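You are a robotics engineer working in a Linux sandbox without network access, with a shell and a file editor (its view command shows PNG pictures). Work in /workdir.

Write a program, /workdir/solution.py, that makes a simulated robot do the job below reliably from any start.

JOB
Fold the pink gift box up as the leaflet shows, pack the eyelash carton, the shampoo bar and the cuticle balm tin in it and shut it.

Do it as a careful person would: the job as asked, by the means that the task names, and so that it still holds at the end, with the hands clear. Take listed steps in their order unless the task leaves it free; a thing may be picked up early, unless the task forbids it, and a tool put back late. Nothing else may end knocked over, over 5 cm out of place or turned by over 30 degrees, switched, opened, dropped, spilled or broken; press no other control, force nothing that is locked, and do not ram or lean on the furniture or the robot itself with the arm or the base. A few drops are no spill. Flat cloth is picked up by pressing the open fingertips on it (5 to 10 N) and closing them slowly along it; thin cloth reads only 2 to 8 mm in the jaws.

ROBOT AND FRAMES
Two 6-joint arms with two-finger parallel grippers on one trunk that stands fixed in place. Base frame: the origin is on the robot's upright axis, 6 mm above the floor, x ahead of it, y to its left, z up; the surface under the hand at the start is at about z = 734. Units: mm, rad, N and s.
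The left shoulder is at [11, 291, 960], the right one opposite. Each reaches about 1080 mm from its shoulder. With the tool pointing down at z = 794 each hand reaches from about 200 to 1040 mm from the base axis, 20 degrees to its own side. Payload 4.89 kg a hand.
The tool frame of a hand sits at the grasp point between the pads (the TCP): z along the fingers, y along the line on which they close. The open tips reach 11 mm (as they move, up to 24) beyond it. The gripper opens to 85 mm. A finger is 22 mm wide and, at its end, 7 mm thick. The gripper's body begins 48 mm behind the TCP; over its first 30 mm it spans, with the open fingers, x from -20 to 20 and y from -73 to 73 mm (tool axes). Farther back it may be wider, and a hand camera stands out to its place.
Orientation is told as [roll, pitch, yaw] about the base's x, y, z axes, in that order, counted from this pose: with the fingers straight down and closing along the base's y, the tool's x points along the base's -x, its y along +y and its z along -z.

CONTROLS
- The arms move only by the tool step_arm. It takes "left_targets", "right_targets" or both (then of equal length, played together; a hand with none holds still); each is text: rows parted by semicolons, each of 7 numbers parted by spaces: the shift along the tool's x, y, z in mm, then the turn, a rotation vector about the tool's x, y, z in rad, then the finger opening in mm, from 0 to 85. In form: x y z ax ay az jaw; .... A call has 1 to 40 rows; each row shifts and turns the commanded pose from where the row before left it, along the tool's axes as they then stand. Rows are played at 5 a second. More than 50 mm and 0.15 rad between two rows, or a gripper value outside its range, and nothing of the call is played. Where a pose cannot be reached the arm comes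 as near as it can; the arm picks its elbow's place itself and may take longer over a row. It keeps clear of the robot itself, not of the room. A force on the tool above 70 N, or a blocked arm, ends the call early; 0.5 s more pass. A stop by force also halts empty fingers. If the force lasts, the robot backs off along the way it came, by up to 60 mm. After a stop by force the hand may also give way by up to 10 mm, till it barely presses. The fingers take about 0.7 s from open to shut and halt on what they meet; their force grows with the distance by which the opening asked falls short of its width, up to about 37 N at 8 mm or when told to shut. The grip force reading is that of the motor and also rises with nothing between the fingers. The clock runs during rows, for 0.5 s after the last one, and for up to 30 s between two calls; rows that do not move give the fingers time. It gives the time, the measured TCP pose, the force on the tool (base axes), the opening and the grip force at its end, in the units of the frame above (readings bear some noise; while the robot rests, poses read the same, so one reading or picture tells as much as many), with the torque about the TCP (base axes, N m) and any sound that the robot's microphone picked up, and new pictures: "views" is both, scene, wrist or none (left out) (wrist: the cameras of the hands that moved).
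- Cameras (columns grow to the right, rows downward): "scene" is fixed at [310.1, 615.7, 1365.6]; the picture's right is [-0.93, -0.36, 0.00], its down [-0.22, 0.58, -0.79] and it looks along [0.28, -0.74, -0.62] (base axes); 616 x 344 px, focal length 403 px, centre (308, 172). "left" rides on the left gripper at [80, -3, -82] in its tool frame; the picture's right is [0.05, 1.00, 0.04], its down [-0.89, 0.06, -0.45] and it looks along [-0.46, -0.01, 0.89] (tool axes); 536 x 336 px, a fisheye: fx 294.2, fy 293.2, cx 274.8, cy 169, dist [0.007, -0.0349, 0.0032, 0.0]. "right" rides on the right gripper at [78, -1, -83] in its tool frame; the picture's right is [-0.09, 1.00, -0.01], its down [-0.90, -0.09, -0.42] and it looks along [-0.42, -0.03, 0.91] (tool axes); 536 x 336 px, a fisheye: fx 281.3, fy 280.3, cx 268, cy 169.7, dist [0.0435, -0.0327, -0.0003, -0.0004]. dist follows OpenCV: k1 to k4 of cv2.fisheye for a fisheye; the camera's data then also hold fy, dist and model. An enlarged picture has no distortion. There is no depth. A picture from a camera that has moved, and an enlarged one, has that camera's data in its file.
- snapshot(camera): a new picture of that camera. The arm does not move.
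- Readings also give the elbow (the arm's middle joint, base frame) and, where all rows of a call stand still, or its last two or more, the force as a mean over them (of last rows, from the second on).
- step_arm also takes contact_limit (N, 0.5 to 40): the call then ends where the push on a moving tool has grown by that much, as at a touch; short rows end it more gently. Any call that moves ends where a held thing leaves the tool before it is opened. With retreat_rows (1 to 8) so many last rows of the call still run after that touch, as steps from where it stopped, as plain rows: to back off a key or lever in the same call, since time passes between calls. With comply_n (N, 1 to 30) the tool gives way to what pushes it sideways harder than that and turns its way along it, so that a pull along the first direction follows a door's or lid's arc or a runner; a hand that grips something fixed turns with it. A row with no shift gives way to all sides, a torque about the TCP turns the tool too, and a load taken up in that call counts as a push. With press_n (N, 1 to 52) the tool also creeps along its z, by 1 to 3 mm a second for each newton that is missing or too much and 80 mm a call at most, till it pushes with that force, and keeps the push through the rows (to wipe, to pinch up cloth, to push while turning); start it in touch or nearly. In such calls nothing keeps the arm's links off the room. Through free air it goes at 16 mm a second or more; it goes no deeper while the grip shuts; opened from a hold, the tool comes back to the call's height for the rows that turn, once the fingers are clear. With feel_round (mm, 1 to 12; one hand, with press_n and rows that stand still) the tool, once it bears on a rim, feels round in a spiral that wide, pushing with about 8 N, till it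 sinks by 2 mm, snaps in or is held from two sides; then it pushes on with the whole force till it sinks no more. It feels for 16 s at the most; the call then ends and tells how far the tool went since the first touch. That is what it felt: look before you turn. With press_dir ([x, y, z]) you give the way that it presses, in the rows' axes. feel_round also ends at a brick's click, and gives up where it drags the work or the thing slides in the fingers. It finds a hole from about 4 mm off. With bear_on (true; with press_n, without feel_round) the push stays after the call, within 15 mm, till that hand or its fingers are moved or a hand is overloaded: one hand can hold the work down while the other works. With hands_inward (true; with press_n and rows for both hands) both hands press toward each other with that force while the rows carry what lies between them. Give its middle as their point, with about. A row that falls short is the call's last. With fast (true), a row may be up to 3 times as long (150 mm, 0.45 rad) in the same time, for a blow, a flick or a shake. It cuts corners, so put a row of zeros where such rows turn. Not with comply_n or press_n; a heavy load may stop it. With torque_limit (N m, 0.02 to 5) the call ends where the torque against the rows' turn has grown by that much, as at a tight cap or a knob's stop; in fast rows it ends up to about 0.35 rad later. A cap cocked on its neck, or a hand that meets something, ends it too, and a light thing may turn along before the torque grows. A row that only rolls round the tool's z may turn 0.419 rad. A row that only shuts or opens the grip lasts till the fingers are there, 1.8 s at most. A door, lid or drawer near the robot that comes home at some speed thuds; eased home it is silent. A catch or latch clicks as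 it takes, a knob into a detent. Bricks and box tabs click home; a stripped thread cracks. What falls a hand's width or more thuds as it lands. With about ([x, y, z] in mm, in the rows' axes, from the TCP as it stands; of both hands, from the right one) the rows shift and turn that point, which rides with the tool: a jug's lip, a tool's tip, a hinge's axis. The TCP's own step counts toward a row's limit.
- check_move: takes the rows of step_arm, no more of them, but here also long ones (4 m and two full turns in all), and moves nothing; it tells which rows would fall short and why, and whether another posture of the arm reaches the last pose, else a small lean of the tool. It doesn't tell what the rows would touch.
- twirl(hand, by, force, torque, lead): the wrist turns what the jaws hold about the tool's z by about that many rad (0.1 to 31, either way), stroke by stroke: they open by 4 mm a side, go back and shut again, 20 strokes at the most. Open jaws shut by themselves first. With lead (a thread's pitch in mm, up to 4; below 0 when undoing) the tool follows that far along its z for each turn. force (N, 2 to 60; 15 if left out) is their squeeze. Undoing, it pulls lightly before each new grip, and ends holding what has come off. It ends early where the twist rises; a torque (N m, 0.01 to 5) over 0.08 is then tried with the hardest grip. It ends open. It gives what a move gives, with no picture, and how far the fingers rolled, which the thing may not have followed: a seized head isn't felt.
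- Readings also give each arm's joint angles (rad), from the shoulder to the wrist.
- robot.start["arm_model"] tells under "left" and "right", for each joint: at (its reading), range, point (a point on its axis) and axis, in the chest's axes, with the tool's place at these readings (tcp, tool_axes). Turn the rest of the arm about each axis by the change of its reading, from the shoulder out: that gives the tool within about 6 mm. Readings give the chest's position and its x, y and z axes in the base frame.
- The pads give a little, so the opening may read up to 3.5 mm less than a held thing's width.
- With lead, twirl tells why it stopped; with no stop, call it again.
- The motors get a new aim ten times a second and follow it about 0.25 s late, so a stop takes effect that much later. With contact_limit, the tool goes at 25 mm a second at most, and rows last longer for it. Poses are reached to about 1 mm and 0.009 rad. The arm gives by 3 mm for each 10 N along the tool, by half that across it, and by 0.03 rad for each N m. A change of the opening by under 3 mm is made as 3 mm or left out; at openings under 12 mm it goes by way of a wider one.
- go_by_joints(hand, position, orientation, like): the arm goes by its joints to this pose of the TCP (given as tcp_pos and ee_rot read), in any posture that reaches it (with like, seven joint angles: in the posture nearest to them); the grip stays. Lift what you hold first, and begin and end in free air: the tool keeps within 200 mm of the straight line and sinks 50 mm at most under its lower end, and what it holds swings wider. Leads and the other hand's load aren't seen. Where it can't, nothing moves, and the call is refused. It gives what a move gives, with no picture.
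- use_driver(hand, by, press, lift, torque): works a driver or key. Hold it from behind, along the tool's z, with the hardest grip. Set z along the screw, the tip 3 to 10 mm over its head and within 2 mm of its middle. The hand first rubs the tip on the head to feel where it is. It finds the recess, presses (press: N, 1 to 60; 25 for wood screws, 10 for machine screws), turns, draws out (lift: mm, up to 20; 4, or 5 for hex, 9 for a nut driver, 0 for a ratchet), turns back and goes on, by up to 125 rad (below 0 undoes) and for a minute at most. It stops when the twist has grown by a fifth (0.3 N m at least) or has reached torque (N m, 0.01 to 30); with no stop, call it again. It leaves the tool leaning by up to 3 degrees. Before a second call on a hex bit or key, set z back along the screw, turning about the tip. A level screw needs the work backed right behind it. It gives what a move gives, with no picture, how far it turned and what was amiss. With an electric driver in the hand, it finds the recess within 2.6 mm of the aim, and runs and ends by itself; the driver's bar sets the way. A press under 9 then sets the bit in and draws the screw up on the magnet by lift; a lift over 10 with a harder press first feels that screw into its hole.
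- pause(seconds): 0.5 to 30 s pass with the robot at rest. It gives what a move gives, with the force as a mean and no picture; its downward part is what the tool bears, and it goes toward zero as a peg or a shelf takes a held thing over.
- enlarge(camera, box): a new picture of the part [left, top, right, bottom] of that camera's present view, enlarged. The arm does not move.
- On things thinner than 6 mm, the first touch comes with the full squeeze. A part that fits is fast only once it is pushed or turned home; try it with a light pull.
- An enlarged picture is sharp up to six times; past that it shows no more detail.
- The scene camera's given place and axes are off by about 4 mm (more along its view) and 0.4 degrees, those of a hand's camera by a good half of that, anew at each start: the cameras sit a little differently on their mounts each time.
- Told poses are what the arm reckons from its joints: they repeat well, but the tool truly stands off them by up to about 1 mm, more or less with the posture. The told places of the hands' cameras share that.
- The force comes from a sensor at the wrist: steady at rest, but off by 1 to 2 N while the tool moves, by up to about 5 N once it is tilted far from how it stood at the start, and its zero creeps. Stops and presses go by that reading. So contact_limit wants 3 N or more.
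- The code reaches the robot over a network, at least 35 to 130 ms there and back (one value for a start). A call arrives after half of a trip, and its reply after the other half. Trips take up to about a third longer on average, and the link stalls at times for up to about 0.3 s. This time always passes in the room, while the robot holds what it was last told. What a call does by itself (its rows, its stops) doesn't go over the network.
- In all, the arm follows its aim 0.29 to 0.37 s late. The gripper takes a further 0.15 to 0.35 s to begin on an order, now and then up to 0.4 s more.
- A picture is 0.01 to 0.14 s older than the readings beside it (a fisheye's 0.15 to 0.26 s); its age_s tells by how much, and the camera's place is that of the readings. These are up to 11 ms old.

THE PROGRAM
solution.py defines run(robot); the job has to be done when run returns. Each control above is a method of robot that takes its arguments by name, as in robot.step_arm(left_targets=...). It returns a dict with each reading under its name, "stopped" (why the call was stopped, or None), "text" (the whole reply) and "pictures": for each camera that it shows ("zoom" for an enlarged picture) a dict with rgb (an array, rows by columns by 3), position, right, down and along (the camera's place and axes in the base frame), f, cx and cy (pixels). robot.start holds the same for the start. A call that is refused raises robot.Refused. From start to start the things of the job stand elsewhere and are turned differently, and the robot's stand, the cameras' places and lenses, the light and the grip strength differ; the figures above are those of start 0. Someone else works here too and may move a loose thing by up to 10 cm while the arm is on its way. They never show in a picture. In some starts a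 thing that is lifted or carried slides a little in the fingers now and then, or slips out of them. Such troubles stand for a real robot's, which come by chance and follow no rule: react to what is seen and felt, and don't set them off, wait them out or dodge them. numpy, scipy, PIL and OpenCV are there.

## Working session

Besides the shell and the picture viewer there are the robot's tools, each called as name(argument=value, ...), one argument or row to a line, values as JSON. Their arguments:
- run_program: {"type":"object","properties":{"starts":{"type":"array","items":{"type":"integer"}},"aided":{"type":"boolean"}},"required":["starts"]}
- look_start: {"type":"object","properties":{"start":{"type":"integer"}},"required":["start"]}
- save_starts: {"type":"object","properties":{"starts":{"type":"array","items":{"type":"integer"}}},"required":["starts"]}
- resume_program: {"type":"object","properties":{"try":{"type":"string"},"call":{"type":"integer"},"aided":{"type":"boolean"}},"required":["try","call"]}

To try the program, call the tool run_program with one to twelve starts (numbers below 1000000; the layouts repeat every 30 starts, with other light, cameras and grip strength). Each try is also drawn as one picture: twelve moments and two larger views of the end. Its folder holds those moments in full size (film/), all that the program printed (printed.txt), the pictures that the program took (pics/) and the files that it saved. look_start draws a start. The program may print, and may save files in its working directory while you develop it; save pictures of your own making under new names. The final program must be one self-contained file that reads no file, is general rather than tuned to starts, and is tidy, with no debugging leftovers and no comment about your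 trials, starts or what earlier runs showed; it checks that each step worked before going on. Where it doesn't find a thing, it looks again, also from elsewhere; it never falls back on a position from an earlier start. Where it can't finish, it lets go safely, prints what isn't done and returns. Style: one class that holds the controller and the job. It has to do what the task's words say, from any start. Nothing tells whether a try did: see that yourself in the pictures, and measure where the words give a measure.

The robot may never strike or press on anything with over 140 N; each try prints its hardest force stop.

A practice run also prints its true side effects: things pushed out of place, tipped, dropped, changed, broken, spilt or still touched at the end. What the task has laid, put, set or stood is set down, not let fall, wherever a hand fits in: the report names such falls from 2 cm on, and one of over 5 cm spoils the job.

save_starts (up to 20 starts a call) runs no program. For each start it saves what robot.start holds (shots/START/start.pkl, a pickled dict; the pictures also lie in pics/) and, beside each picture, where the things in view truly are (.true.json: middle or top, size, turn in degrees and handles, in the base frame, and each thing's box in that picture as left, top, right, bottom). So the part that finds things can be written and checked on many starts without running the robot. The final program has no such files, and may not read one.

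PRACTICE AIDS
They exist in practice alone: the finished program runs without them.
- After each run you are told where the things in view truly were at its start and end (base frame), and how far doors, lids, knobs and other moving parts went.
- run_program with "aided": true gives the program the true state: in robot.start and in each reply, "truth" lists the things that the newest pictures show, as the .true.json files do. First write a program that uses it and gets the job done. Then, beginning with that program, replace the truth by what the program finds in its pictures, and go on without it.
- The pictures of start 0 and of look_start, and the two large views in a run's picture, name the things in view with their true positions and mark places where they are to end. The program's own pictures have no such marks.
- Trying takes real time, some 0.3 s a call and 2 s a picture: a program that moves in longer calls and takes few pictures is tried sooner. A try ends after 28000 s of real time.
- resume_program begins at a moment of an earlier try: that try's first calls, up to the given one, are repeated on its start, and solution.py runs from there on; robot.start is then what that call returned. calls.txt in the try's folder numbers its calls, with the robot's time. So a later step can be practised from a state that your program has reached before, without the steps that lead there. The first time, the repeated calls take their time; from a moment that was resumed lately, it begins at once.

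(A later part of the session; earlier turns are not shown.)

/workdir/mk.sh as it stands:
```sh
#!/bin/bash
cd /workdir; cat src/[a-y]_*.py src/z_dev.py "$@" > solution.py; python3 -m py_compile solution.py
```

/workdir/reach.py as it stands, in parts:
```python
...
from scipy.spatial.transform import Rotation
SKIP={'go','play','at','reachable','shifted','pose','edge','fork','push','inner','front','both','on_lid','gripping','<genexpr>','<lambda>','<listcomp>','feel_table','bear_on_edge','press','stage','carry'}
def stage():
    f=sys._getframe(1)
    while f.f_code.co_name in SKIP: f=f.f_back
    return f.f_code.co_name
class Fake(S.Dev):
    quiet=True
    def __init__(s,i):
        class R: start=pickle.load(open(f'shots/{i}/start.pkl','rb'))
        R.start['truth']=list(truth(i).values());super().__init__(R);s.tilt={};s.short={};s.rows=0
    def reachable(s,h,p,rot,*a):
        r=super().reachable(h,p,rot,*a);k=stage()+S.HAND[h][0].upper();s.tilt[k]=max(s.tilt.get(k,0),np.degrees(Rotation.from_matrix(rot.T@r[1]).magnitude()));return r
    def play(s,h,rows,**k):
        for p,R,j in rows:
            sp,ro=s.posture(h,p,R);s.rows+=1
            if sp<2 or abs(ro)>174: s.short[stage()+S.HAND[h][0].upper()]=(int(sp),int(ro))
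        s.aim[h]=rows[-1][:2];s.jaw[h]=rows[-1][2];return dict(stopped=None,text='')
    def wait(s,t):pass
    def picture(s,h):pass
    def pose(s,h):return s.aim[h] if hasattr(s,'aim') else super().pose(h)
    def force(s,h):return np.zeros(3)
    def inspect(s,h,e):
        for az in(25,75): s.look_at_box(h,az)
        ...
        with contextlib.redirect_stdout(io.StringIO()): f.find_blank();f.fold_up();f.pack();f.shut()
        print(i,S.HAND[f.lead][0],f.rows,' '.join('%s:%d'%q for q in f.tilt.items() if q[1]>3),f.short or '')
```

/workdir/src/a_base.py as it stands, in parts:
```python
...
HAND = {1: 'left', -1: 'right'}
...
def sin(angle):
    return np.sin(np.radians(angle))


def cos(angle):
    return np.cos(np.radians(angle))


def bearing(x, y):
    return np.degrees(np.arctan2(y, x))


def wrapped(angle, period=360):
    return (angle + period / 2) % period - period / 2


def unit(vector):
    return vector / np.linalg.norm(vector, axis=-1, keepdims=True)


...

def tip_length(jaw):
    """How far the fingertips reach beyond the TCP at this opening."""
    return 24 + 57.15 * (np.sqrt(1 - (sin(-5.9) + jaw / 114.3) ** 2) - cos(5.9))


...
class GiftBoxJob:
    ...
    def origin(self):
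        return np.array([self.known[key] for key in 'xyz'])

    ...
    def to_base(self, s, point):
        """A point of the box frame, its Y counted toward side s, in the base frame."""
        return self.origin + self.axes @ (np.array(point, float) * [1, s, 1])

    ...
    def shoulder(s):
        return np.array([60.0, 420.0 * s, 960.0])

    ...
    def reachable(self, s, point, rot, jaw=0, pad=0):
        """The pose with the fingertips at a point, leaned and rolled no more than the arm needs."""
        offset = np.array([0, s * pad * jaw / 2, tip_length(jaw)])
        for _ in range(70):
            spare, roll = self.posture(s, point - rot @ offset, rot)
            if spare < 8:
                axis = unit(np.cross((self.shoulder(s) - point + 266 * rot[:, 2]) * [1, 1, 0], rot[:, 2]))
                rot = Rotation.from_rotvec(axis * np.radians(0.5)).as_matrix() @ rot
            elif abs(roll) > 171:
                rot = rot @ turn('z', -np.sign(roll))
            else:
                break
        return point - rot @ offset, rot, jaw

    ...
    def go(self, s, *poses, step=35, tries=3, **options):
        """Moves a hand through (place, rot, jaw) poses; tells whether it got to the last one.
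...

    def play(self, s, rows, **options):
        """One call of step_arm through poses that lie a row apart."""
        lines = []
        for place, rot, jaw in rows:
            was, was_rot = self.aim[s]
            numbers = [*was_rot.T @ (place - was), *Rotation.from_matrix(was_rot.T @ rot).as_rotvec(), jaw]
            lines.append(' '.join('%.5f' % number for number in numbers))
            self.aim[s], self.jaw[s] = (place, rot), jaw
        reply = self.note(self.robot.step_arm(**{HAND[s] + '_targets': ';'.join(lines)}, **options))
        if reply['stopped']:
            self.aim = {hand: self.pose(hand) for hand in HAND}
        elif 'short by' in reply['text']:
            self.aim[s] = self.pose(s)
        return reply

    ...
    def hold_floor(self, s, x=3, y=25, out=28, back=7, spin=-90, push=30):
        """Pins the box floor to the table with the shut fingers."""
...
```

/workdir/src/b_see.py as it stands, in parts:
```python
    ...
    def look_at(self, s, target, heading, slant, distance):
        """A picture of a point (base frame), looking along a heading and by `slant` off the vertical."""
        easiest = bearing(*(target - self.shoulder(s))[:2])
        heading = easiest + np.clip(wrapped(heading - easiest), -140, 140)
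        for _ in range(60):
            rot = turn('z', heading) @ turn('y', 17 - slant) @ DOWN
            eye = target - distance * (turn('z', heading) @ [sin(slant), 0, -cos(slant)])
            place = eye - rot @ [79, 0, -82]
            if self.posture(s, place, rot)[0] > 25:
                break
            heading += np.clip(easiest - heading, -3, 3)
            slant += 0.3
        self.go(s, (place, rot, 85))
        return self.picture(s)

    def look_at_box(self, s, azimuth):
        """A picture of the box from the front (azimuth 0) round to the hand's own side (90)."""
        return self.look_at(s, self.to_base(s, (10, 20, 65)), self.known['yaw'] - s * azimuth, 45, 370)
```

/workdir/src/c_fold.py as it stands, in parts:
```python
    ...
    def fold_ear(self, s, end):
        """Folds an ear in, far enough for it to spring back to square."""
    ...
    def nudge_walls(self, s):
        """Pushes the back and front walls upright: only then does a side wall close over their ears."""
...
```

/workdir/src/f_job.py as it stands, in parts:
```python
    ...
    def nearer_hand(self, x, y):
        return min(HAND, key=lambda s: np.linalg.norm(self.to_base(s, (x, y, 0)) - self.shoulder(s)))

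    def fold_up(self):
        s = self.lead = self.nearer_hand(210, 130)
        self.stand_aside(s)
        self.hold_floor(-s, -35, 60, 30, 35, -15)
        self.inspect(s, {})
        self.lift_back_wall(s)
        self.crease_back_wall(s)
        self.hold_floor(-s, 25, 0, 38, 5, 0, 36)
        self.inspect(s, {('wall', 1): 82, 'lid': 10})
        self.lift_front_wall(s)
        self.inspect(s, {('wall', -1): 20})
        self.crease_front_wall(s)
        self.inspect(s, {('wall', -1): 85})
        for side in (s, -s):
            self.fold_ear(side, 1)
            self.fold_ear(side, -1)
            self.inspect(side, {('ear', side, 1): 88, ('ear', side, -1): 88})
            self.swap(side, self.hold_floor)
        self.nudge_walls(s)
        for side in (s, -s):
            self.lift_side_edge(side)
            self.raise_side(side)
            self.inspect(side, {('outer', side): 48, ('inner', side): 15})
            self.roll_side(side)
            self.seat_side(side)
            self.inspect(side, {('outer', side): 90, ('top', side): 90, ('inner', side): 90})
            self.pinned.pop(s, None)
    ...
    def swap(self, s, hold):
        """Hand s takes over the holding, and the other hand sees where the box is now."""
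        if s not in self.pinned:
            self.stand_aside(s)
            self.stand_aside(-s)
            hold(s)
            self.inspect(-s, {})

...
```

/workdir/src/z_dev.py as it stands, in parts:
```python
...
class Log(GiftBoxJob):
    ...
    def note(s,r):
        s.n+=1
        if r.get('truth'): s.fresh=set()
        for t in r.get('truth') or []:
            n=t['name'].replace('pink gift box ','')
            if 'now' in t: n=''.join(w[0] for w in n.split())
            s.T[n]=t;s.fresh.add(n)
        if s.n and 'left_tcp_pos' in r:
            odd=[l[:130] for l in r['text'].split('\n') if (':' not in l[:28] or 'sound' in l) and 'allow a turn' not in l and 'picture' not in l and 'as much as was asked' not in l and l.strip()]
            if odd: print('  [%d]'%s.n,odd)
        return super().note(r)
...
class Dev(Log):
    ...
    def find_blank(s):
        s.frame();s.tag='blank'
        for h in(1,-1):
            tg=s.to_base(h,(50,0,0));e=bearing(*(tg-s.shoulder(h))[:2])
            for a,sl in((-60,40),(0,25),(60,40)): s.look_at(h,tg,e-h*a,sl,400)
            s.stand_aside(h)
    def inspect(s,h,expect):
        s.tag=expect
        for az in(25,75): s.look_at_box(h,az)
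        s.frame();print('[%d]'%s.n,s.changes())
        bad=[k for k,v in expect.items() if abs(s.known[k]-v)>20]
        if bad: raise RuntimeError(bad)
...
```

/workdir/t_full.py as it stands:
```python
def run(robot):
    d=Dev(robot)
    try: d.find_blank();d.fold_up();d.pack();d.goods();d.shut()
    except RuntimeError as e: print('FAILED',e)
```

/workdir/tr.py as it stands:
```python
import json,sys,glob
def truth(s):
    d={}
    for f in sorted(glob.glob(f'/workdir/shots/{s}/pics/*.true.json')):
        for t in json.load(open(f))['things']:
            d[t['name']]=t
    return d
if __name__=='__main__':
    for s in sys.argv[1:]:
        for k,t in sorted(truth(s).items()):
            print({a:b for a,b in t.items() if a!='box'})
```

```bash
cd /workdir && python3 - <<'E'
t=open('reach.py').read()
t=t.replace("class Fake(",'''def spheres(h,p,R,jaw):
    base=np.array([60,420.*h,960]);w=p-242*R[:,2]-base;sw=S.bearing(*w[:2])+h*np.degrees(np.arcsin(min(1,133/np.hypot(*w[:2]))))
    u=np.array([S.cos(sw),S.sin(sw),0]);n=np.array([-u[1],u[0],0]);link=S.unit(np.cross(R[:,2],n));w2=w-100*link;w1=w2+127*h*n
    d=np.hypot(w1@u,w1[2]);el=np.arctan2(w1[2],w1@u)+np.arccos(np.clip((425**2+d*d-392**2)/(850*d),-1,1));e=425*(np.cos(el)*u+[0,0,np.sin(el)]);m=-h*n;t=p-base
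    caps=[(138*m,e+138*m,55),(e+140*m,e,58),(e,w1,40),(w1,w2,42),(w2-20*link,w,42),(w-20*R[:,2],t-100*R[:,2],42),(t+R@[0,55,-70],t+R@[0,-55,-70],20),(t+R@[80,0,-100],t+R@[-40,0,-100],20)]
    caps+=[(t+R@[0,k*50,-60],t+R@[0,k*(jaw/2+5),10],12) for k in(1,-1)]
    return np.vstack([np.c_[np.linspace(a,b,int(np.linalg.norm(a-b)/25)+2)+base,np.full(int(np.linalg.norm(a-b)/25)+2,r)] for a,b,r in caps])
def gap(A,B): return (np.linalg.norm(A[:,None,:3]-B[None,:,:3],axis=2)-A[:,None,3]-B[None,:,3]).min()
class Fake(''')
t=t.replace("s.rows=0","s.rows=0;s.gap={}")
t=t.replace("        for p,R,j in rows:\n","        other=spheres(-h,*s.aim[-h],s.jaw[-h]);k=stage()+S.HAND[h][0].upper()\n        for p,R,j in rows:\n            s.gap[k]=min(s.gap.get(k,999),gap(spheres(h,p,R,j),other))\n")
t=t.replace("f.short or '')","f.short or '','| GAP',' '.join('%s:%d'%q for q in f.gap.items() if q[1]<35))")
t=t.replace("'press',","'press','look_at',")
open('reach.py','w').write(t)
E
python3 reach.py
```

```text
[(np.float64(-21.0), np.float64(21.0)), (np.float64(-24.0), np.float64(-24.0))] -10.768847319271162
0 l 2297   | GAP lift_front_wallL:15 roll_sideL:6 roll_sideR:6 putR:1 push_asideR:3 packR:6 shut_lidL:26
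1 l 2294   | GAP lift_front_wallL:15 roll_sideL:6 roll_sideR:6 putR:1 push_asideR:3 packR:6 shut_lidL:26
2 r 2333 fold_wingR:12 putR:5 push_asideR:13  | GAP look_at_boxR:-57 lift_front_wallR:15 roll_sideR:6 roll_sideL:6 putR:7 push_asideR:14 packR:13 shut_lidL:26
3 r 2332   | GAP lift_front_wallR:15 roll_sideR:6 roll_sideL:6 putR:1 push_asideR:3 packR:6 shut_lidL:26
4 l 2300   | GAP lift_front_wallL:15 roll_sideL:6 roll_sideR:6 putR:1 push_asideR:3 packR:6 shut_lidL:26
5 r 2340   | GAP look_at_boxR:2 lift_front_wallR:15 roll_sideR:6 roll_sideL:6 fold_wingR:22 putR:1 push_asideR:3 packR:6 shut_lidL:26
6 r 2319   | GAP lift_front_wallR:15 roll_sideR:6 roll_sideL:6 putR:1 push_asideR:3 packR:6 shut_lidL:26
7 l 2275   | GAP find_blankR:23 lift_front_wallL:15 roll_sideL:6 roll_sideR:6 putR:1 push_asideR:3 packR:6 shut_lidR:26
8 r 2194   | GAP lift_front_wallR:15 roll_sideR:6 roll_sideL:6 putR:1 push_asideR:3 packR:6 shut_lidR:26
9 l 2289   | GAP lift_front_wallL:15 roll_sideL:6 roll_sideR:6 putR:1 push_asideR:3 packR:6 shut_lidL:26
10 l 2271   | GAP lift_front_wallL:15 roll_sideL:6 roll_sideR:6 putR:1 push_asideR:3 packR:6 shut_lidL:26
11 l 2274   | GAP lift_front_wallL:15 roll_sideL:6 roll_sideR:6 fold_wingR:31 putR:1 push_asideR:6 packR:6 shut_lidL:26
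12 r 2149 fold_earL:20 raise_sideL:9 fold_wingL:12  | GAP look_at_boxR:33 lift_front_wallR:15 roll_sideR:6 roll_sideL:6 fold_wingR:26 putR:1 push_asideR:3 packR:6 shut_lidR:26
13 l 2309 fold_wingR:12 putR:3 push_asideR:11  | GAP stand_asideL:-56 find_blankR:-88 stand_asideR:1 hold_floorR:-89 look_at_boxL:-56 lift_back_wallL:-53 crease_back_wallL:-47 lift_front_wallL:15 hold_floorL:20 look_at_boxR:-94 fold_earR:18 roll_sideL:6 lift_side_edgeR:16 raise_sideR:-13 roll_sideR:4 seat_sideR:-21 hold_rimL:20 fold_wingR:-60 hold_rimR:16 fold_wingL:15 crease_tuckL:19 putR:-7 push_asideR:14 packR:-7 shut_lidL:21
14 l 2271 fold_earR:6 fold_wingR:3  | GAP lift_front_wallL:15 roll_sideL:6 roll_sideR:6 putR:1 push_asideR:3 packR:6 shut_lidL:26
15 l 2299   | GAP find_blankR:18 lift_front_wallL:15 roll_sideL:6 roll_sideR:6 putR:1 push_asideR:3 packR:6 shut_lidL:26
16 l 2286   | GAP lift_front_wallL:15 roll_sideL:6 roll_sideR:6 putR:1 push_asideR:3 packR:6 shut_lidL:26
17 l 2278   | GAP lift_front_wallL:15 roll_sideL:6 roll_sideR:6 putR:1 push_asideR:3 packR:6 shut_lidL:26
18 l 2282 lift_back_wallL:3 crease_back_wallL:5 fold_wingR:3 push_asideR:9  | GAP lift_front_wallL:15 roll_sideL:6 roll_sideR:6 putR:1 push_asideR:8 packR:7 shut_lidL:26
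19 l 2273 fold_wingR:8 putR:7 push_asideR:15  | GAP lift_front_wallL:15 roll_sideL:6 roll_sideR:6 putR:7 push_asideR:11 packR:15 shut_lidL:26
```

```bash
cd /workdir && python3 - <<'E'
t=open('reach.py').read()
t=t.replace("np.full(int(np.linalg.norm(a-b)/25)+2,r)] for a,b,r in caps])","np.full((int(np.linalg.norm(a-b)/25)+2,2),[r,i])] for i,(a,b,r) in enumerate(caps)])")
t=t.replace("def gap(A,B): return (np.linalg.norm(A[:,None,:3]-B[None,:,:3],axis=2)-A[:,None,3]-B[None,:,3]).min()",'''NM='up elb fore w1 w2 w3 kn cam f f'.split()
def gap(A,B):
    D=np.linalg.norm(A[:,None,:3]-B[None,:,:3],axis=2)-A[:,None,3]-B[None,:,3]+500*((A[:,None,4]>4)&(B[None,:,4]>4));i,j=np.unravel_index(D.argmin(),D.shape)
    return D[i,j],NM[int(A[i,4])]+'/'+NM[int(B[j,4])]''')
t=t.replace("s.gap.get(k,999)","s.gap.get(k,(999,''))").replace("'%s:%d'%q for q in f.gap.items() if q[1]<35","'%s:%d(%s)'%(k,*v) for k,v in f.gap.items() if v[0]<70")
open('reach.py','w').write(t)
E
python3 reach.py | sed 's/.*\(^[0-9]* [lr]\).*GAP/\1/'
```

```text
[(np.float64(-21.0), np.float64(21.0)), (np.float64(-24.0), np.float64(-24.0))] -10.768847319271162
0 l lift_front_wallL:67(cam/w2) push_asideR:62(w2/w3)
1 l push_asideR:62(w2/w3)
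2 r find_blankL:60(w2/kn) find_blankR:39(w3/elb) look_at_boxR:-57(w3/elb) lift_front_wallR:26(w3/w2) raise_sideR:59(kn/w2) roll_sideR:43(w3/w2) fold_wingL:49(w1/w3) fold_wingR:45(w3/w2) crease_tuckL:49(w2/w3) putR:52(w3/w2) packR:48(w3/w2) shut_lidL:52(w2/w3)
3 r look_at_boxR:48(cam/w2) lift_front_wallR:37(cam/w2) fold_wingR:47(w3/w1) push_asideR:62(w2/w3)
4 l find_blankR:69(cam/w2) push_asideR:62(w2/w3)
5 r look_at_boxR:2(w3/up) lift_front_wallR:26(cam/w2) roll_sideR:64(w3/w2) fold_wingR:22(w3/w2) putR:60(w3/w2) push_asideR:54(w3/w2) packR:53(w3/w2)
6 r look_at_boxR:66(cam/w2) lift_front_wallR:52(cam/w2) fold_wingR:64(w3/w2) push_asideR:62(w2/w3)
7 l find_blankR:53(cam/w2) lift_front_wallL:56(cam/w2) fold_wingL:68(w3/w2) push_asideR:59(w2/w3)
8 r push_asideR:62(w2/w3)
9 l push_asideR:62(w2/w3)
10 l push_asideR:62(w2/w3)
11 l find_blankR:41(w2/up) look_at_boxR:35(w3/up) fold_wingR:31(w3/w2) putR:68(w3/w1) push_asideR:64(w3/w2) packR:62(w3/w2)
12 r look_at_boxR:33(cam/w2) lift_front_wallR:26(cam/w2) roll_sideR:64(w3/w2) fold_wingR:26(w3/w2) crease_tuckR:53(w3/w2) putR:64(w3/w2) push_asideR:56(w3/w2) packR:58(w3/w2) shut_lidR:32(w2/w2)
13 l stand_asideL:-56(up/w3) find_blankR:-88(w2/up) stand_asideR:1(cam/up) hold_floorR:-89(w3/up) look_at_boxL:-56(up/w3) lift_back_wallL:-53(up/w3) crease_back_wallL:-47(up/w3) hold_floorL:20(up/kn) look_at_boxR:-94(w3/up) fold_earR:18(kn/up) nudge_wallsL:58(up/w3) lift_side_edgeL:60(up/w2) raise_sideL:59(up/w2) roll_sideL:57(w2/w3) seat_sideL:59(up/w2) lift_side_edgeR:16(kn/up) raise_sideR:-13(w3/up) roll_sideR:4(w3/up) seat_sideR:-21(w3/up) hold_rimL:20(up/kn) fold_wingR:-60(w3/up) hold_rimR:16(w3/up) fold_wingL:15(up/w3) crease_tuckL:19(up/w3) find_itemR:52(kn/up) putR:-7(w2/up) push_asideR:36(w3/w2) packR:-7(w2/up) shut_lidL:21(up/w3)
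14 l push_asideR:62(w2/w3)
15 l find_blankR:49(cam/w2) look_at_boxL:62(cam/w2) lift_front_wallL:49(cam/w2) fold_wingL:62(w3/w2) push_asideR:58(w2/w3)
16 l push_asideR:62(w2/w3)
17 l lift_front_wallL:59(cam/w2) fold_wingL:69(w3/w2) push_asideR:61(w2/w3)
18 l fold_wingR:61(w3/w2)
19 l look_at_boxR:37(w3/elb) fold_wingR:58(w3/w2)
```

```bash
cd /workdir && python3 - <<'E'
p='src/a_base.py';t=open(p).read()
a=t.index('    def go(');b=t.index('    def play(')
t=t[:a]+'''    def go(self, s, *poses, step=35, tries=7, **options):
        """Moves a hand through (place, rot, jaw) poses; tells whether it got to the last one.

        A call that ends because card slid off the fingers, or a row fell short, is taken up again.
        """
        self.pinned.pop(s, None)
        rows, (was, was_rot) = [], self.aim[s]
        for place, rot, jaw in poses:
            twist = Rotation.from_matrix(was_rot.T @ rot).as_rotvec()
            count = int(np.ceil(max(1, np.linalg.norm(place - was) / step, np.linalg.norm(twist) / 0.14) - 1e-6))
            for share in np.arange(1, count + 1) / count:
                rows.append((was + (place - was) * share, was_rot @ Rotation.from_rotvec(twist * share).as_matrix(), jaw))
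            was, was_rot = place, rot
        for first in range(0, len(rows), 40):
            reply = self.play(s, rows[first:first + 40], **options)
            if reply['stopped'] and -s in self.pinned:
                self.play(-s, [self.pinned[-s]])
            if reply['stopped'] and 'left the tool' not in reply['stopped']:
                return False
            if reply['stopped'] or 'short by' in reply['text']:
                row = re.search(r'row (\\d+)', reply['stopped'] or reply['text'])
                rest = rows[min(first + (int(row.group(1)) if row else 40), len(rows) - 1):]
                if 'other arm' in reply['text']:
                    rest = self.make_room(s, rest)
                return tries > 1 and self.go(s, *rest, step=step, tries=tries - 1, **options)
        return True

    def make_room(self, s, poses):
        """Leans the wrist that reaches across away from the other arm; gives the poses to go on with."""
        across = min(HAND, key=lambda hand: np.linalg.norm(self.aim[hand][0] - self.shoulder(-hand)))

        def leaned(place, rot, jaw):
            tip = place + rot[:, 2] * tip_length(jaw)
            rot = lean_toward(rot, np.array([1, 0.6 * across, 0]), 4)
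            return tip - rot[:, 2] * tip_length(jaw), rot, jaw

        if across == s:
            return [leaned(*pose) for pose in poses]
        pose = leaned(*self.aim[across], self.jaw[across])
        self.play(across, [pose])
        if across in self.pinned:
            self.pinned[across] = pose
        return poses

'''+t[b:]
t=t.replace('''                axis = unit(np.cross((self.shoulder(s) - point + 266 * rot[:, 2]) * [1, 1, 0], rot[:, 2]))
                rot = Rotation.from_rotvec(axis * np.radians(0.5)).as_matrix() @ rot
''','''                rot = lean_toward(rot, (self.shoulder(s) - point + 266 * rot[:, 2]) * [1, 1, 0], 0.5)
''')
t=t.replace('''def tip_length''','''def lean_toward(rot, direction, angle):
    """Tool axes turned about the fingertips so that the wrist moves in a direction."""
    return Rotation.from_rotvec(unit(np.cross(direction, rot[:, 2])) * np.radians(angle)).as_matrix() @ rot


def tip_length''',1)
open(p,'w').write(t)
p='src/b_see.py';t=open(p).read()
a=t.index('    def look_at_box')
t=t[:a]+'''    def look_at_box(self, s, azimuths=(0, 50)):
        """Pictures of the box, from as near its front as the other arm allows round to the hand's side."""
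        first = max(25, s * wrapped(self.known['yaw'] - bearing(*self.origin[:2])) + 8)
        return [self.look_at(s, self.to_base(s, (10, 20, 65)), self.known['yaw'] - s * (first + azimuth), 45, 370)
                for azimuth in azimuths]
'''
t=t.replace("        heading = easiest + np.clip(wrapped(heading - easiest), -140, 140)\n","        heading = easiest - s * np.clip(s * wrapped(easiest - heading), s * (easiest - bearing(*target[:2])), 140)\n")
open(p,'w').write(t)
p='src/z_dev.py';t=open(p).read()
t=t.replace("for az in(25,75): s.look_at_box(h,az)","s.look_at_box(h)").replace("((-60,40),(0,25),(60,40))","((-30,40),(30,20),(90,40))")
t=t.replace("if odd: print('  [%d]'%s.n,odd)","if odd: print('  [%d]'%s.n,re.sub(r'out of reach, approached.*?: row \\d+ |the arm would |the readings.*|the commanded.*',r'',odd[0]))")
open(p,'w').write(t)
p='reach.py';t=open(p).read()
t=t.replace("for az in(25,75): s.look_at_box(h,az)","s.look_at_box(h)").replace("v[0]<70","v[0]<(55 if 'up' in v[1] or 'elb' in v[1] else 25)")
open(p,'w').write(t)
p='src/f_job.py';t=open(p).read()
t=t.replace('''        s = self.lead = self.nearer_hand(210, 130)
''','''        s = self.nearer_hand(210, 130)
        if np.linalg.norm(self.to_base(-s, (-190, 170, 200)) - self.shoulder(s)) < 300:
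            s = -s
        self.lead = s
''')
open(p,'w').write(t)
E
./mk.sh t_full.py; python3 reach.py | grep :
```

```text
2 r 2361 fold_wingR:12 putR:5 push_asideR:13  | GAP 
5 r 2364   | GAP fold_wingR:22(w3/w2)
12 r 2161 fold_earL:20 raise_sideL:9 fold_wingL:12  | GAP 
13 r 2415 fold_wingR:12 putR:3 push_asideR:11  | GAP stand_asideL:16(up/w3) find_blankR:29(kn/up) stand_asideR:17(w3/up) hold_floorL:20(up/kn) look_at_boxR:-47(w2/up) lift_back_wallR:37(kn/up) lift_front_wallR:-75(w2/up) crease_front_wallR:-56(w3/up) fold_earR:20(w3/up) hold_floorR:17(kn/up) look_at_boxL:8(up/w3) nudge_wallsR:0(w3/up) lift_side_edgeR:14(cam/up) raise_sideR:-13(w3/up) roll_sideR:4(w3/up) seat_sideR:-21(w3/up) hold_rimR:16(w3/up) fold_wingL:15(up/w3) hold_rimL:20(up/kn) fold_wingR:-60(w3/up) crease_tuckL:19(up/w3) find_itemR:52(kn/up) putR:-7(w2/up) packR:-7(w2/up) shut_lidL:21(up/w3)
14 l 2254 fold_earR:6 fold_wingR:3  | GAP 
18 l 2275 lift_back_wallL:3 crease_back_wallL:5 fold_wingR:3 push_asideR:9  | GAP 
19 l 2269 fold_wingR:8 putR:7 push_asideR:15  | GAP 
```

```bash
cd /workdir && python3 - <<'E'
p='src/f_job.py';t=open(p).read()
t=t.replace('''        self.hold_floor(-s, 25, 0, 38, 5, 0, 36)
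        self.inspect(s, {('wall', 1): 82, 'lid': 10})
''','''        self.inspect(s, {('wall', 1): 82, 'lid': 10})
        s = self.nearer_hand(-150, 0)
        self.pinned.clear()
        self.swap(-s, lambda hand: self.hold_floor(hand, 25, 0, 38, 5, 0, 36))
''')
t=t.replace('''        for side in (s, -s):
            self.fold_ear(side, 1)''','''        for side in (s, -s):
            self.swap(-side, self.hold_floor)
            self.fold_ear(side, 1)''')
t=t.replace('''            self.swap(side, self.hold_floor)
        self.nudge_walls(s)''','''        s = self.nearer_hand(210, 130)
        self.swap(-s, self.hold_floor)
        self.nudge_walls(s)''')
open(p,'w').write(t)
E
./mk.sh t_full.py; python3 reach.py | grep :
```

```text
2 r 2335 fold_wingR:12 putR:5 push_asideR:13  | GAP 
5 r 2339   | GAP fold_wingR:22(w3/w2)
12 r 2192 fold_earL:20 raise_sideL:9 fold_wingL:12  | GAP 
13 r 2392 fold_wingR:12 putR:3 push_asideR:11  | GAP stand_asideL:16(up/w3) find_blankR:29(kn/up) stand_asideR:1(cam/up) hold_floorL:20(up/kn) look_at_boxR:-16(w3/up) lift_back_wallR:37(kn/up) hold_floorR:1(cam/up) look_at_boxL:8(up/w3) fold_earR:19(w3/up) lift_side_edgeR:51(cam/up) raise_sideR:-13(w3/up) roll_sideR:4(w3/up) seat_sideR:-21(w3/up) hold_rimL:20(up/kn) fold_wingR:-60(w3/up) hold_rimR:16(w3/up) fold_wingL:15(up/w3) crease_tuckL:19(up/w3) find_itemR:52(kn/up) putR:-7(w2/up) packR:-7(w2/up) shut_lidL:21(up/w3)
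14 l 2283 fold_earR:6 fold_wingR:3  | GAP 
18 l 2304 lift_back_wallL:3 crease_back_wallL:5 fold_wingR:3 push_asideR:9  | GAP 
19 l 2298 fold_wingR:8 putR:7 push_asideR:15  | GAP 
```

run_program(
  starts=[2,13,5,15],
  aided=true,
)

```text
start 2: the program ran to its end; ended at 854 s after 517 calls; force stops 0; side effects: none; picture: runs/042_start2/film.png
truly, at the start (base frame, mm): pink gift box middle [699.0, 273.0, 743.0], turned -127.0 degrees; eyelash carton middle [711.0, -15.0, 756.0], turned -76.0 degrees; pink gift box inside top [703.0, 270.0, 744.0], turned -127.0 degrees; shampoo bar middle [802.0, -49.0, 756.0], turned -53.0 degrees; cuticle balm tin middle [903.0, -28.0, 756.0], turned 119.0 degrees; pink gift box front wall middle [633.0, 322.0, 743.0], turned to 0.0 degrees (shut 90.0, open 0.0); pink gift box right front ear middle [566.0, 230.0, 743.0], turned to -0.0 degrees (shut 90.0, open 0.0); pink gift box left front ear middle [701.0, 413.0, 743.0], turned to -0.0 degrees (shut 90.0, open 0.0); pink gift box right outer wall middle [626.0, 174.0, 743.0], turned to -0.0 degrees (shut 90.0, open 0.0); pink gift box right wall top middle [607.0, 147.0, 743.0], turned to 0.0 degrees (shut 90.0, open 0.0); pink gift box left outer wall middle [773.0, 371.0, 743.0], turned to -0.0 degrees (shut 90.0, open 0.0); pink gift box right inner wall middle [587.0, 121.0, 743.0], turned to 0.0 degrees (shut 90.0, open 0.0); pink gift box back wall middle [767.0, 223.0, 743.0], turned to -0.0 degrees (shut 90.0, open 0.0); pink gift box left wall top middle [792.0, 398.0, 743.0], turned to 0.0 degrees (shut 90.0, open 0.0); pink gift box right back ear middle [698.0, 132.0, 743.0], turned to 0.0 degrees (shut 90.0, open 0.0); pink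 gift box left inner wall middle [812.0, 424.0, 743.0], turned to 0.0 degrees (shut 90.0, open 0.0)
truly, at the end (base frame, mm): pink gift box right wall top middle [659.0, 203.0, 802.0], turned to 87.0 degrees (shut 90.0, open 0.0); pink gift box right outer wall middle [658.0, 200.0, 773.0], turned to 89.5 degrees (shut 90.0, open 0.0); pink gift box right inner wall middle [661.0, 206.0, 773.0], turned to 92.3 degrees (shut 90.0, open 0.0); pink gift box lid middle [708.0, 279.0, 800.0], turned to 91.5 degrees (shut 90.0, open 0.0); pink gift box left wall top middle [755.0, 356.0, 802.0], turned to 89.0 degrees (shut 90.0, open 0.0); pink gift box front wall middle [661.0, 308.0, 772.0], turned to 89.4 degrees (shut 90.0, open 0.0); pink gift box tuck flap middle [663.0, 306.0, 772.0], turned to 88.0 degrees (shut 90.0, open 0.0); pink gift box back wall middle [753.0, 251.0, 773.0], turned to 90.9 degrees (shut 90.0, open 0.0); pink gift box left lid wing middle [751.0, 348.0, 778.0], turned to 93.1 degrees (shut 90.0, open 0.0); pink gift box left outer wall middle [756.0, 359.0, 773.0], turned to 89.5 degrees (shut 90.0, open 0.0); pink gift box left inner wall middle [753.0, 353.0, 773.0], turned to 90.3 degrees (shut 90.0, open 0.0); gift goods board middle [806.0, -31.0, 744.0], turned 85.0 degrees; gift box leaflet middle [1086.0, 255.0, 874.0], turned -96.0 degrees
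truly, parts that move: pink gift box front wall turns from 90 (shut) to 0 (open) degrees: 0 at the start, 0 to 149.9 on the way, 89.4 at the end; pink gift box right front ear turns from 90 (shut) to 0 (open) degrees: -0 at the start, -40.4 to 151.5 on the way, 89.5 at the end; pink gift box left front ear turns from 90 (shut) to 0 (open) degrees: -0 at the start, -40.4 to 151.7 on the way, 89.5 at the end; pink gift box right outer wall turns from 90 (shut) to 0 (open) degrees: -0 at the start, -0 to 90.4 on the way, 89.5 at the end; pink gift box right wall top turns from 90 (shut) to 0 (open) degrees: 0 at the start, -0.4 to 93.9 on the way, 87 at the end; pink gift box left outer wall turns from 90 (shut) to 0 (open) degrees: -0 at the start, -0 to 90.4 on the way, 89.5 at the end; pink gift box right inner wall turns from 90 (shut) to 0 (open) degrees: 0 at the start, 0 to 110 on the way, 92.3 at the end; pink gift box back wall turns from 90 (shut) to 0 (open) degrees: -0 at the start, -0 to 144.3 on the way, 90.9 at the end
press (-3,-10,32) (-35,60,10) [30] 
<50 l=46 rlw=4 box(-3,1)> <125 bw=96 rlw=8 box(-3,1)> <145 bw=144 l=0 lbe=-22 rbe=-22 rlw=1> [57] bw=85 l=12 lbe=-8 rbe=-8
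press (-1,-9,34) (25,1,6) [70] bw=76
<48 fw=49> [85] fw=20
<145 fw=150 lfe=-40 rfe=-40> [97] fw=88 lfe=-18 rfe=-18
<ear lbe=148> <ear fw=84 lbe=87 lfe=152> [115] lfe=89
press (-5,-7,29) (3,23,8) [126] 
<ear bw=80 rbe=149> <ear rbe=88 rfe=151> [144] rfe=89
<nudged bw=85 fw=87 l=10> <60 riw=35 rwt=10> <105 rbe=90 riw=26 row=90> [172] rbe=88 riw=14 row=44 rwt=1
<44 rbe=90 riw=67 row=89 rwt=94>   [184] stopped in row 1 (right hand): the held thing left the tool; 
<drag w9.1 riw=110 rwt=70> [202] riw=92 rwt=87
press (2,-3,28) (3,25,8) [215] bw=88 fw=85
<60 liw=36 lwt=10> <105 liw=29> [235] liw=15 low=44 lwt=1
<44 lbe=89 liw=69 low=89 lwt=92> <drag w9.6 liw=101 lwt=80> [263] liw=90 lwt=89
press (1,-5,25) (-15,98,61) [275] bw=89 fw=89
lean 3 <w130 l=4 llw=124> <w65 l=10 llw=70> <w155 l=6 llw=158> [297] l=10 llw=93
press (0,-1,24) (-16,101,59) [309] 
lean 3 <w130 l=7 rlw=108> <w65 l=11 rlw=61> <w155 l=7 rlw=154> [331] l=10 rlw=91
press (1,-5,24) (-16,98,59) [343] 
<fork l=2> <bent bw=88 l=-48 tf=95> <rel l=-26 tf=54> [361] 
press (-4,-2,24) (-16,100,59) [372] bw=89
   foot 9.3 grip w 50.9 f 39.5
<down > [407] 
   foot 9.1 grip w 51.5 f 39.6
<down > [438] 
   foot 9.2 grip w 46.1 f 9.3
<down > [469] 
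shampoo bar (14,-39,12) 1 0; cuticle balm tin (10,37,12) -42 0; eyelash carton (-1,11,30) -90 0; press (1,-3,22) (-16,98,60) [481] 
<20 l=19 tf=66> <50 l=46 tf=71> <54 l=51 tf=109> <73 fw=87 l=68 tf=107> <91 fw=85 l=84 tf=102 box(-7,2)>   [498] stopped in row 3 (left hand): the held thing left the tool; 
<rel fw=89 tf=96 box(-11,6)> <press bw=91 l=92 tf=88 box(-10,5)> <rel  box(-10,5)> [517]

start 13: the program ran to its end; ended at 215 s after 121 calls; force stops 0; side effects: gift box is still touched; gift box right dust is still touched; picture: runs/042_start13/film.png
truly, at the start (base frame, mm): pink gift box middle [414.0, 444.0, 737.0], turned -111.0 degrees; eyelash carton middle [671.0, -71.0, 751.0], turned 4.0 degrees; pink gift box inside top [417.0, 443.0, 739.0], turned -111.0 degrees; shampoo bar middle [653.0, 6.0, 752.0], turned -80.0 degrees; cuticle balm tin middle [657.0, 106.0, 752.0], turned 27.0 degrees; gift goods board middle [668.0, 15.0, 739.0], turned -174.0 degrees; pink gift box left back ear middle [531.0, 521.0, 737.0], turned to 0.0 degrees (shut 90.0, open 0.0); pink gift box left lid wing middle [606.0, 481.0, 737.0], turned to 0.0 degrees (shut 90.0, open 0.0); pink gift box left outer wall middle [458.0, 559.0, 737.0], turned to -0.0 degrees (shut 90.0, open 0.0); pink gift box left wall top middle [470.0, 589.0, 737.0], turned to 0.0 degrees (shut 90.0, open 0.0); pink gift box left inner wall middle [481.0, 620.0, 737.0], turned to 0.0 degrees (shut 90.0, open 0.0); pink gift box lid middle [568.0, 385.0, 737.0], turned to -0.0 degrees (shut 90.0, open 0.0); pink gift box back wall middle [492.0, 414.0, 737.0], turned to -0.0 degrees (shut 90.0, open 0.0); pink gift box tuck flap middle [641.0, 356.0, 737.0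], turned to -0.0 degrees (shut 90.0, open 0.0); pink gift box left front ear middle [378.0, 580.0, 737.0], turned to -0.0 degrees (shut 90.0, open 0.0); pink gift box right lid wing middle [531.0, 288.0, 737.0], turned to 0.0 degrees (shut 90.0, open 0.0)
truly, at the end (base frame, mm): pink gift box middle [423.0, 480.0, 737.0], turned -114.0 degrees; eyelash carton middle [671.0, -71.0, 751.0], turned 4.0 degrees; pink gift box inside top [426.0, 478.0, 739.0], turned -114.0 degrees; shampoo bar middle [653.0, 6.0, 752.0], turned -80.0 degrees; cuticle balm tin middle [657.0, 106.0, 752.0], turned 27.0 degrees; pink gift box back wall middle [499.0, 446.0, 738.0], turned to 0.0 degrees (shut 90.0, open 0.0); pink gift box lid middle [511.0, 441.0, 787.0], turned to 108.2 degrees (shut 90.0, open 0.0); pink gift box right back ear middle [452.0, 343.0, 738.0], turned to -0.0 degrees (shut 90.0, open 0.0); pink gift box right lid wing middle [467.0, 347.0, 787.0], turned to 6.9 degrees (shut 90.0, open 0.0); pink gift box right outer wall middle [373.0, 367.0, 738.0], turned to 0.0 degrees (shut 90.0, open 0.0); pink gift box front wall middle [370.0, 503.0, 766.0], turned to 82.6 degrees (shut 90.0, open 0.0); pink gift box tuck flap middle [489.0, 450.0, 862.0], turned to -1.3 degrees (shut 90.0, open 0.0); pink gift box right wall top middle [360.0, 337.0, 738.0], turned to -0.0 degrees (shut 90.0, open 0.0); pink gift box right front ear middle [318.0, 403.0, 764.0], turned to -17.4 degrees (shut 90.0, open 0.0); pink gift box right inner wall middle [347.0, 308.0, 738.0], turned to -0.0 degrees (shut 90.0, open 0.0); pink gift box left front ear middle [428.0, 576.0, 768.0], turned to 88.8 degrees (shut 90.0, open 0.0)
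truly, parts that move: pink gift box left back ear turns from 90 (shut) to 0 (open) degrees: 0 at the start, -23.2 to 0 on the way, -0 at the end; pink gift box left lid wing turns from 90 (shut) to 0 (open) degrees: 0 at the start, 0 to 0 on the way, 0 at the end; pink gift box left outer wall turns from 90 (shut) to 0 (open) degrees: -0 at the start, -0 to 0.8 on the way, 0 at the end; pink gift box left wall top turns from 90 (shut) to 0 (open) degrees: 0 at the start, 0 to 0 on the way, -0 at the end; pink gift box left inner wall turns from 90 (shut) to 0 (open) degrees: 0 at the start, 0 to 0 on the way, -0 at the end; pink gift box lid turns from 90 (shut) to 0 (open) degrees: -0 at the start, -0.1 to 110.8 on the way, 108.2 at the end; pink gift box back wall turns from 90 (shut) to 0 (open) degrees: -0 at the start, -0 to 144.8 on the way, 0 at the end; pink gift box tuck flap turns from 90 (shut) to 0 (open) degrees: -0 at the start, -1.4 to -0 on the way, -1.3 at the end
  [20] right hand (row 13: meet the other arm; short by 10.0 mm and 
press (0,-4,31) (-36,60,10) [31] 
<50 l=45 rlw=4> <125 bw=95 rlw=9> <145 bw=145 l=-0 lbe=-23 rbe=-23 rlw=1> [59] bw=85 l=12 lbe=-9 rbe=-9
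  [62] right hand (row 3: meet the other arm; short by 18.0 mm and 0.
  [63] right hand (row 1: meet the other arm; short by 19.0 mm and 0.
  [64] right hand (row 1: meet the other arm; short by 20.0 mm and 0.
  [65] right hand (row 1: meet the other arm; short by 13.0 mm and 0.
press (-3,-9,40) (24,0,6) [76] bw=2 l=109 rbe=-0 rlw=6
<48 fw=49> [91] fw=20
<145 fw=150 lfe=-39 rfe=-39> [103] fw=87 lfe=-17 rfe=-17
<ear lbe=-0> <ear fw=84 lfe=151> [121] fw=83 lfe=89
FAILED [('ear', 1, 1)]

start 5: the program ran to its end; ended at 873 s after 517 calls; force stops 0; side effects: none; picture: runs/042_start5/film.png
truly, at the start (base frame, mm): pink gift box middle [569.0, 214.0, 747.0], turned -119.0 degrees; eyelash carton middle [617.0, -182.0, 759.0], turned 100.0 degrees; pink gift box inside top [573.0, 213.0, 748.0], turned -119.0 degrees; shampoo bar middle [646.0, -264.0, 760.0], turned -167.0 degrees; cuticle balm tin middle [661.0, -366.0, 759.0], turned -3.0 degrees; pink gift box front wall middle [496.0, 254.0, 747.0], turned to 0.0 degrees (shut 90.0, open 0.0); pink gift box right front ear middle [443.0, 154.0, 747.0], turned to -0.0 degrees (shut 90.0, open 0.0); gift goods board middle [642.0, -265.0, 748.0], turned 17.0 degrees; pink gift box right outer wall middle [511.0, 106.0, 747.0], turned to -0.0 degrees (shut 90.0, open 0.0); pink gift box back wall middle [643.0, 174.0, 747.0], turned to -0.0 degrees (shut 90.0, open 0.0); pink gift box left front ear middle [552.0, 354.0, 747.0], turned to -0.0 degrees (shut 90.0, open 0.0); pink gift box right wall top middle [495.0, 78.0, 747.0], turned to 0.0 degrees (shut 90.0, open 0.0); pink gift box left outer wall middle [628.0, 322.0, 747.0], turned to -0.0 degrees (shut 90.0, open 0.0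); pink gift box right back ear middle [587.0, 75.0, 747.0], turned to 0.0 degrees (shut 90.0, open 0.0); pink gift box right inner wall middle [479.0, 49.0, 747.0], turned to 0.0 degrees (shut 90.0, open 0.0); pink gift box left wall top middle [644.0, 351.0, 747.0], turned to 0.0 degrees (shut 90.0, open 0.0)
truly, at the end (base frame, mm): pink gift box right wall top middle [554.0, 138.0, 806.0], turned to 85.1 degrees (shut 90.0, open 0.0); pink gift box right outer wall middle [553.0, 135.0, 776.0], turned to 89.5 degrees (shut 90.0, open 0.0); pink gift box right inner wall middle [555.0, 142.0, 777.0], turned to 94.2 degrees (shut 90.0, open 0.0); pink gift box lid middle [586.0, 223.0, 803.0], turned to 91.5 degrees (shut 90.0, open 0.0); pink gift box front wall middle [534.0, 242.0, 776.0], turned to 89.3 degrees (shut 90.0, open 0.0); pink gift box left wall top middle [616.0, 308.0, 806.0], turned to 92.8 degrees (shut 90.0, open 0.0); pink gift box tuck flap middle [537.0, 241.0, 775.0], turned to 88.0 degrees (shut 90.0, open 0.0); pink gift box back wall middle [635.0, 205.0, 776.0], turned to 91.0 degrees (shut 90.0, open 0.0); pink gift box left lid wing middle [614.0, 298.0, 782.0], turned to 94.3 degrees (shut 90.0, open 0.0); pink gift box left outer wall middle [618.0, 311.0, 776.0], turned to 89.5 degrees (shut 90.0, open 0.0); pink gift box left inner wall middle [615.0, 304.0, 776.0], turned to 86.5 degrees (shut 90.0, open 0.0); gift goods board middle [642.0, -265.0, 748.0], turned 17.0 degrees
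truly, parts that move: pink gift box front wall turns from 90 (shut) to 0 (open) degrees: 0 at the start, 0 to 150.5 on the way, 89.3 at the end; pink gift box right front ear turns from 90 (shut) to 0 (open) degrees: -0 at the start, -42.9 to 151.2 on the way, 89.5 at the end; pink gift box right outer wall turns from 90 (shut) to 0 (open) degrees: -0 at the start, -0 to 90.4 on the way, 89.5 at the end; pink gift box back wall turns from 90 (shut) to 0 (open) degrees: -0 at the start, -0 to 144.9 on the way, 91 at the end; pink gift box left front ear turns from 90 (shut) to 0 (open) degrees: -0 at the start, -42.9 to 153.1 on the way, 89.5 at the end; pink gift box right wall top turns from 90 (shut) to 0 (open) degrees: 0 at the start, -0.3 to 85.9 on the way, 85.1 at the end; pink gift box left outer wall turns from 90 (shut) to 0 (open) degrees: -0 at the start, -0 to 90.4 on the way, 89.5 at the end; pink gift box right back ear turns from 90 (shut) to 0 (open) degrees: 0 at the start, -23.6 to 149.1 on the way, 89.5 at the end
press (-2,-3,30) (-34,60,10) [30] 
<50 l=47 rlw=4> <125 bw=96 rlw=9> <145 bw=145 l=-0 lbe=-24 rbe=-24 rlw=1> [57] bw=85 l=12 lbe=-10 rbe=-10
press (-1,-7,34) (24,1,5) [70] bw=77
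<48 fw=48> [85] fw=20
<145 fw=150 lfe=-43 rfe=-43> [97] fw=88 lfe=-20 rfe=-20
<ear lbe=148> <ear fw=83 lbe=87 lfe=152> [115] lfe=90
press (-6,-5,30) (3,24,7) [126] 
<ear bw=80 rbe=149> <ear rbe=88 rfe=151> [144] rfe=89
<nudged bw=85 fw=86 l=9> <60 riw=36 rwt=9> <105 riw=27 row=90 rwt=10> [172] riw=15 row=44 rwt=1
<44 rbe=89 riw=75 row=89 rwt=85>   [184] stopped in row 1 (right hand): the held thing left the tool; 
<drag w9.2 riw=109 rwt=71> [202] riw=94 rwt=85
press (2,-3,28) (3,25,7) [214] bw=88
<60 liw=36 lwt=10> <105 liw=28> [234] fw=84 liw=15 low=44 lwt=1
<44 lbe=89 liw=68 low=89 lwt=92>   [246] stopped in row 1 (left hand): the held thing left the tool; 
<drag w9.2 liw=100 lwt=80> [264] l=7 liw=86 lwt=93
press (0,-3,21) (-14,97,60) [275] fw=89 l=9 row=90
lean 3 <w130 l=5 llw=123> <w65 l=9 llw=70> <w155 l=7 llw=160> [297] bw=89 l=9 llw=95
press (-2,0,22) (-15,100,59) [308] 
lean 3 <w130 l=5 rlw=121> <w65 l=9 rlw=68> <w155 l=5 rlw=154> [330] l=9 rlw=91
press (-1,-4,22) (-15,97,59) [341] 
<fork l=3> <bent bw=88 l=-49 tf=95> <rel l=-26 tf=55> [359] 
press (-1,0,22) (-15,99,59) [370] 
   foot 8.3 grip w 52.0 f 33.8
<down bw=89> [409] 
   foot 8.0 grip w 50.8 f 33.4
<down > [440] 
   foot 8.1 grip w 42.8 f 11.3
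<down > [471] 
shampoo bar (15,-40,13) -1 0; cuticle balm tin (12,33,11) 29 0; eyelash carton (0,10,30) -90 2; press (-2,-2,23) (-15,97,59) [483] 
<20 l=19 tf=66> <50 l=46 tf=69> <54 l=51 tf=109> <73 fw=88 l=72 tf=105> <91 l=83 tf=104 box(-8,3)> <rel tf=95 box(-10,4)> <press bw=91 fw=89 l=92 tf=88 box(-10,4)> <rel  box(-10,4)> [517]

start 15: the program ran to its end; ended at 383 s after 202 calls; force stops 0; side effects: gift box is still touched; picture: runs/042_start15/film.png
truly, at the start (base frame, mm): pink gift box middle [564.0, 13.0, 739.0], turned -57.0 degrees; eyelash carton middle [571.0, -372.0, 751.0], turned -174.0 degrees; pink gift box inside top [567.0, 15.0, 740.0], turned -57.0 degrees; shampoo bar middle [524.0, -285.0, 753.0], turned -8.0 degrees; cuticle balm tin middle [493.0, -221.0, 751.0], turned 109.0 degrees; pink gift box back wall middle [634.0, 58.0, 739.0], turned to -0.0 degrees (shut 90.0, open 0.0); pink gift box left outer wall middle [498.0, 117.0, 739.0], turned to -0.0 degrees (shut 90.0, open 0.0); pink gift box left back ear middle [572.0, 153.0, 739.0], turned to 0.0 degrees (shut 90.0, open 0.0); pink gift box left wall top middle [480.0, 145.0, 739.0], turned to 0.0 degrees (shut 90.0, open 0.0); pink gift box front wall middle [493.0, -31.0, 739.0], turned to 0.0 degrees (shut 90.0, open 0.0); pink gift box left front ear middle [433.0, 65.0, 739.0], turned to -0.0 degrees (shut 90.0, open 0.0); pink gift box left inner wall middle [463.0, 172.0, 739.0], turned to 0.0 degrees (shut 90.0, open 0.0); pink gift box lid middle [703.0, 102.0, 739.0], turned to -0.0 degrees (shut 90.0, open 0.0); pink gift box left lid wing middle [648.0, 190.0, 739.0], turned to 0.0 degrees (shut 90.0, open 0.0); gift goods board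 middle [546.0, -301.0, 740.0], turned -155.0 degrees; pink gift box right back ear middle [694.0, -38.0, 739.0], turned to 0.0 degrees (shut 90.0, open 0.0)
truly, at the end (base frame, mm): pink gift box middle [575.0, 7.0, 739.0], turned -58.0 degrees; eyelash carton middle [571.0, -372.0, 751.0], turned -174.0 degrees; pink gift box inside top [578.0, 9.0, 740.0], turned -58.0 degrees; shampoo bar middle [524.0, -285.0, 753.0], turned -8.0 degrees; cuticle balm tin middle [493.0, -221.0, 751.0], turned 109.0 degrees; pink gift box right back ear middle [651.0, -53.0, 769.0], turned to 88.0 degrees (shut 90.0, open 0.0); pink gift box back wall middle [624.0, 37.0, 768.0], turned to 84.1 degrees (shut 90.0, open 0.0); pink gift box right front ear middle [594.0, -88.0, 769.0], turned to 88.6 degrees (shut 90.0, open 0.0); pink gift box front wall middle [527.0, -23.0, 768.0], turned to 84.5 degrees (shut 90.0, open 0.0); pink gift box right outer wall middle [640.0, -98.0, 739.0], turned to 0.0 degrees (shut 90.0, open 0.0); pink gift box lid middle [625.0, 38.0, 850.0], turned to 6.8 degrees (shut 90.0, open 0.0); pink gift box right lid wing middle [680.0, -50.0, 850.0], turned to 0.0 degrees (shut 90.0, open 0.0); pink gift box right wall top middle [657.0, -126.0, 739.0], turned to -0.0 degrees (shut 90.0, open 0.0); pink gift box left back ear middle [555.0, 102.0, 769.0], turned to 86.1 degrees (shut 90.0, open 0.0); pink gift box left front ear middle [499.0, 68.0, 769.0], turned to 85.6 degrees (shut 90.0, open 0.0); pink gift box left outer wall middle [514.0, 106.0, 757.0], turned to 38.0 degrees (shut 90.0, open 0.0)
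truly, parts that move: pink gift box back wall turns from 90 (shut) to 0 (open) degrees: -0 at the start, -0 to 146.6 on the way, 84.1 at the end; pink gift box left outer wall turns from 90 (shut) to 0 (open) degrees: -0 at the start, -0 to 90.4 on the way, 38 at the end; pink gift box left back ear turns from 90 (shut) to 0 (open) degrees: 0 at the start, -27.9 to 146.7 on the way, 86.1 at the end; pink gift box left wall top turns from 90 (shut) to 0 (open) degrees: 0 at the start, -0.1 to 95 on the way, 50.5 at the end; pink gift box front wall turns from 90 (shut) to 0 (open) degrees: 0 at the start, 0 to 149.4 on the way, 84.5 at the end; pink gift box left front ear turns from 90 (shut) to 0 (open) degrees: -0 at the start, -38.3 to 152.1 on the way, 85.6 at the end; pink gift box left inner wall turns from 90 (shut) to 0 (open) degrees: 0 at the start, 0 to 40.9 on the way, 19.2 at the end; pink gift box lid turns from 90 (shut) to 0 (open) degrees: -0 at the start, -2.6 to 48 on the way, 6.8 at the end
press (-6,4,32) (-35,61,9) [30] 
<50 l=48 llw=4> <125 bw=97 l=45 llw=8> <145 bw=147 l=-3 lbe=-28 llw=1 rbe=-28> [57] bw=86 l=10 lbe=-12 rbe=-12
press (-2,4,35) (26,0,5) [69] bw=79
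<48 fw=49> [84] fw=21
<145 fw=149 lfe=-38 rfe=-38> [96] fw=88 lfe=-17 rfe=-17
<ear rbe=150> <ear fw=84 rbe=88 rfe=150> [114] fw=83 rfe=89
press (-8,3,28) (4,24,7) [125] 
<ear lbe=146> <ear lbe=86 lfe=152> [143] lfe=89
<nudged bw=85 fw=88 l=7> <60 liw=38 lwt=6> <105 liw=28 low=90 lwt=9> [172] liw=16 low=43 lwt=1
<44 fw=85 lbe=110 lfe=116 liw=33 low=53 lwt=83> <drag w46.4 lbe=87 lfe=86 liw=24 low=45 lwt=93>   [191] stopped in row 2 (left hand): the held thing left the tool; 
[202] liw=19 low=38 lwt=50
FAILED [('outer', 1), ('top', 1), ('inner', 1)]
```

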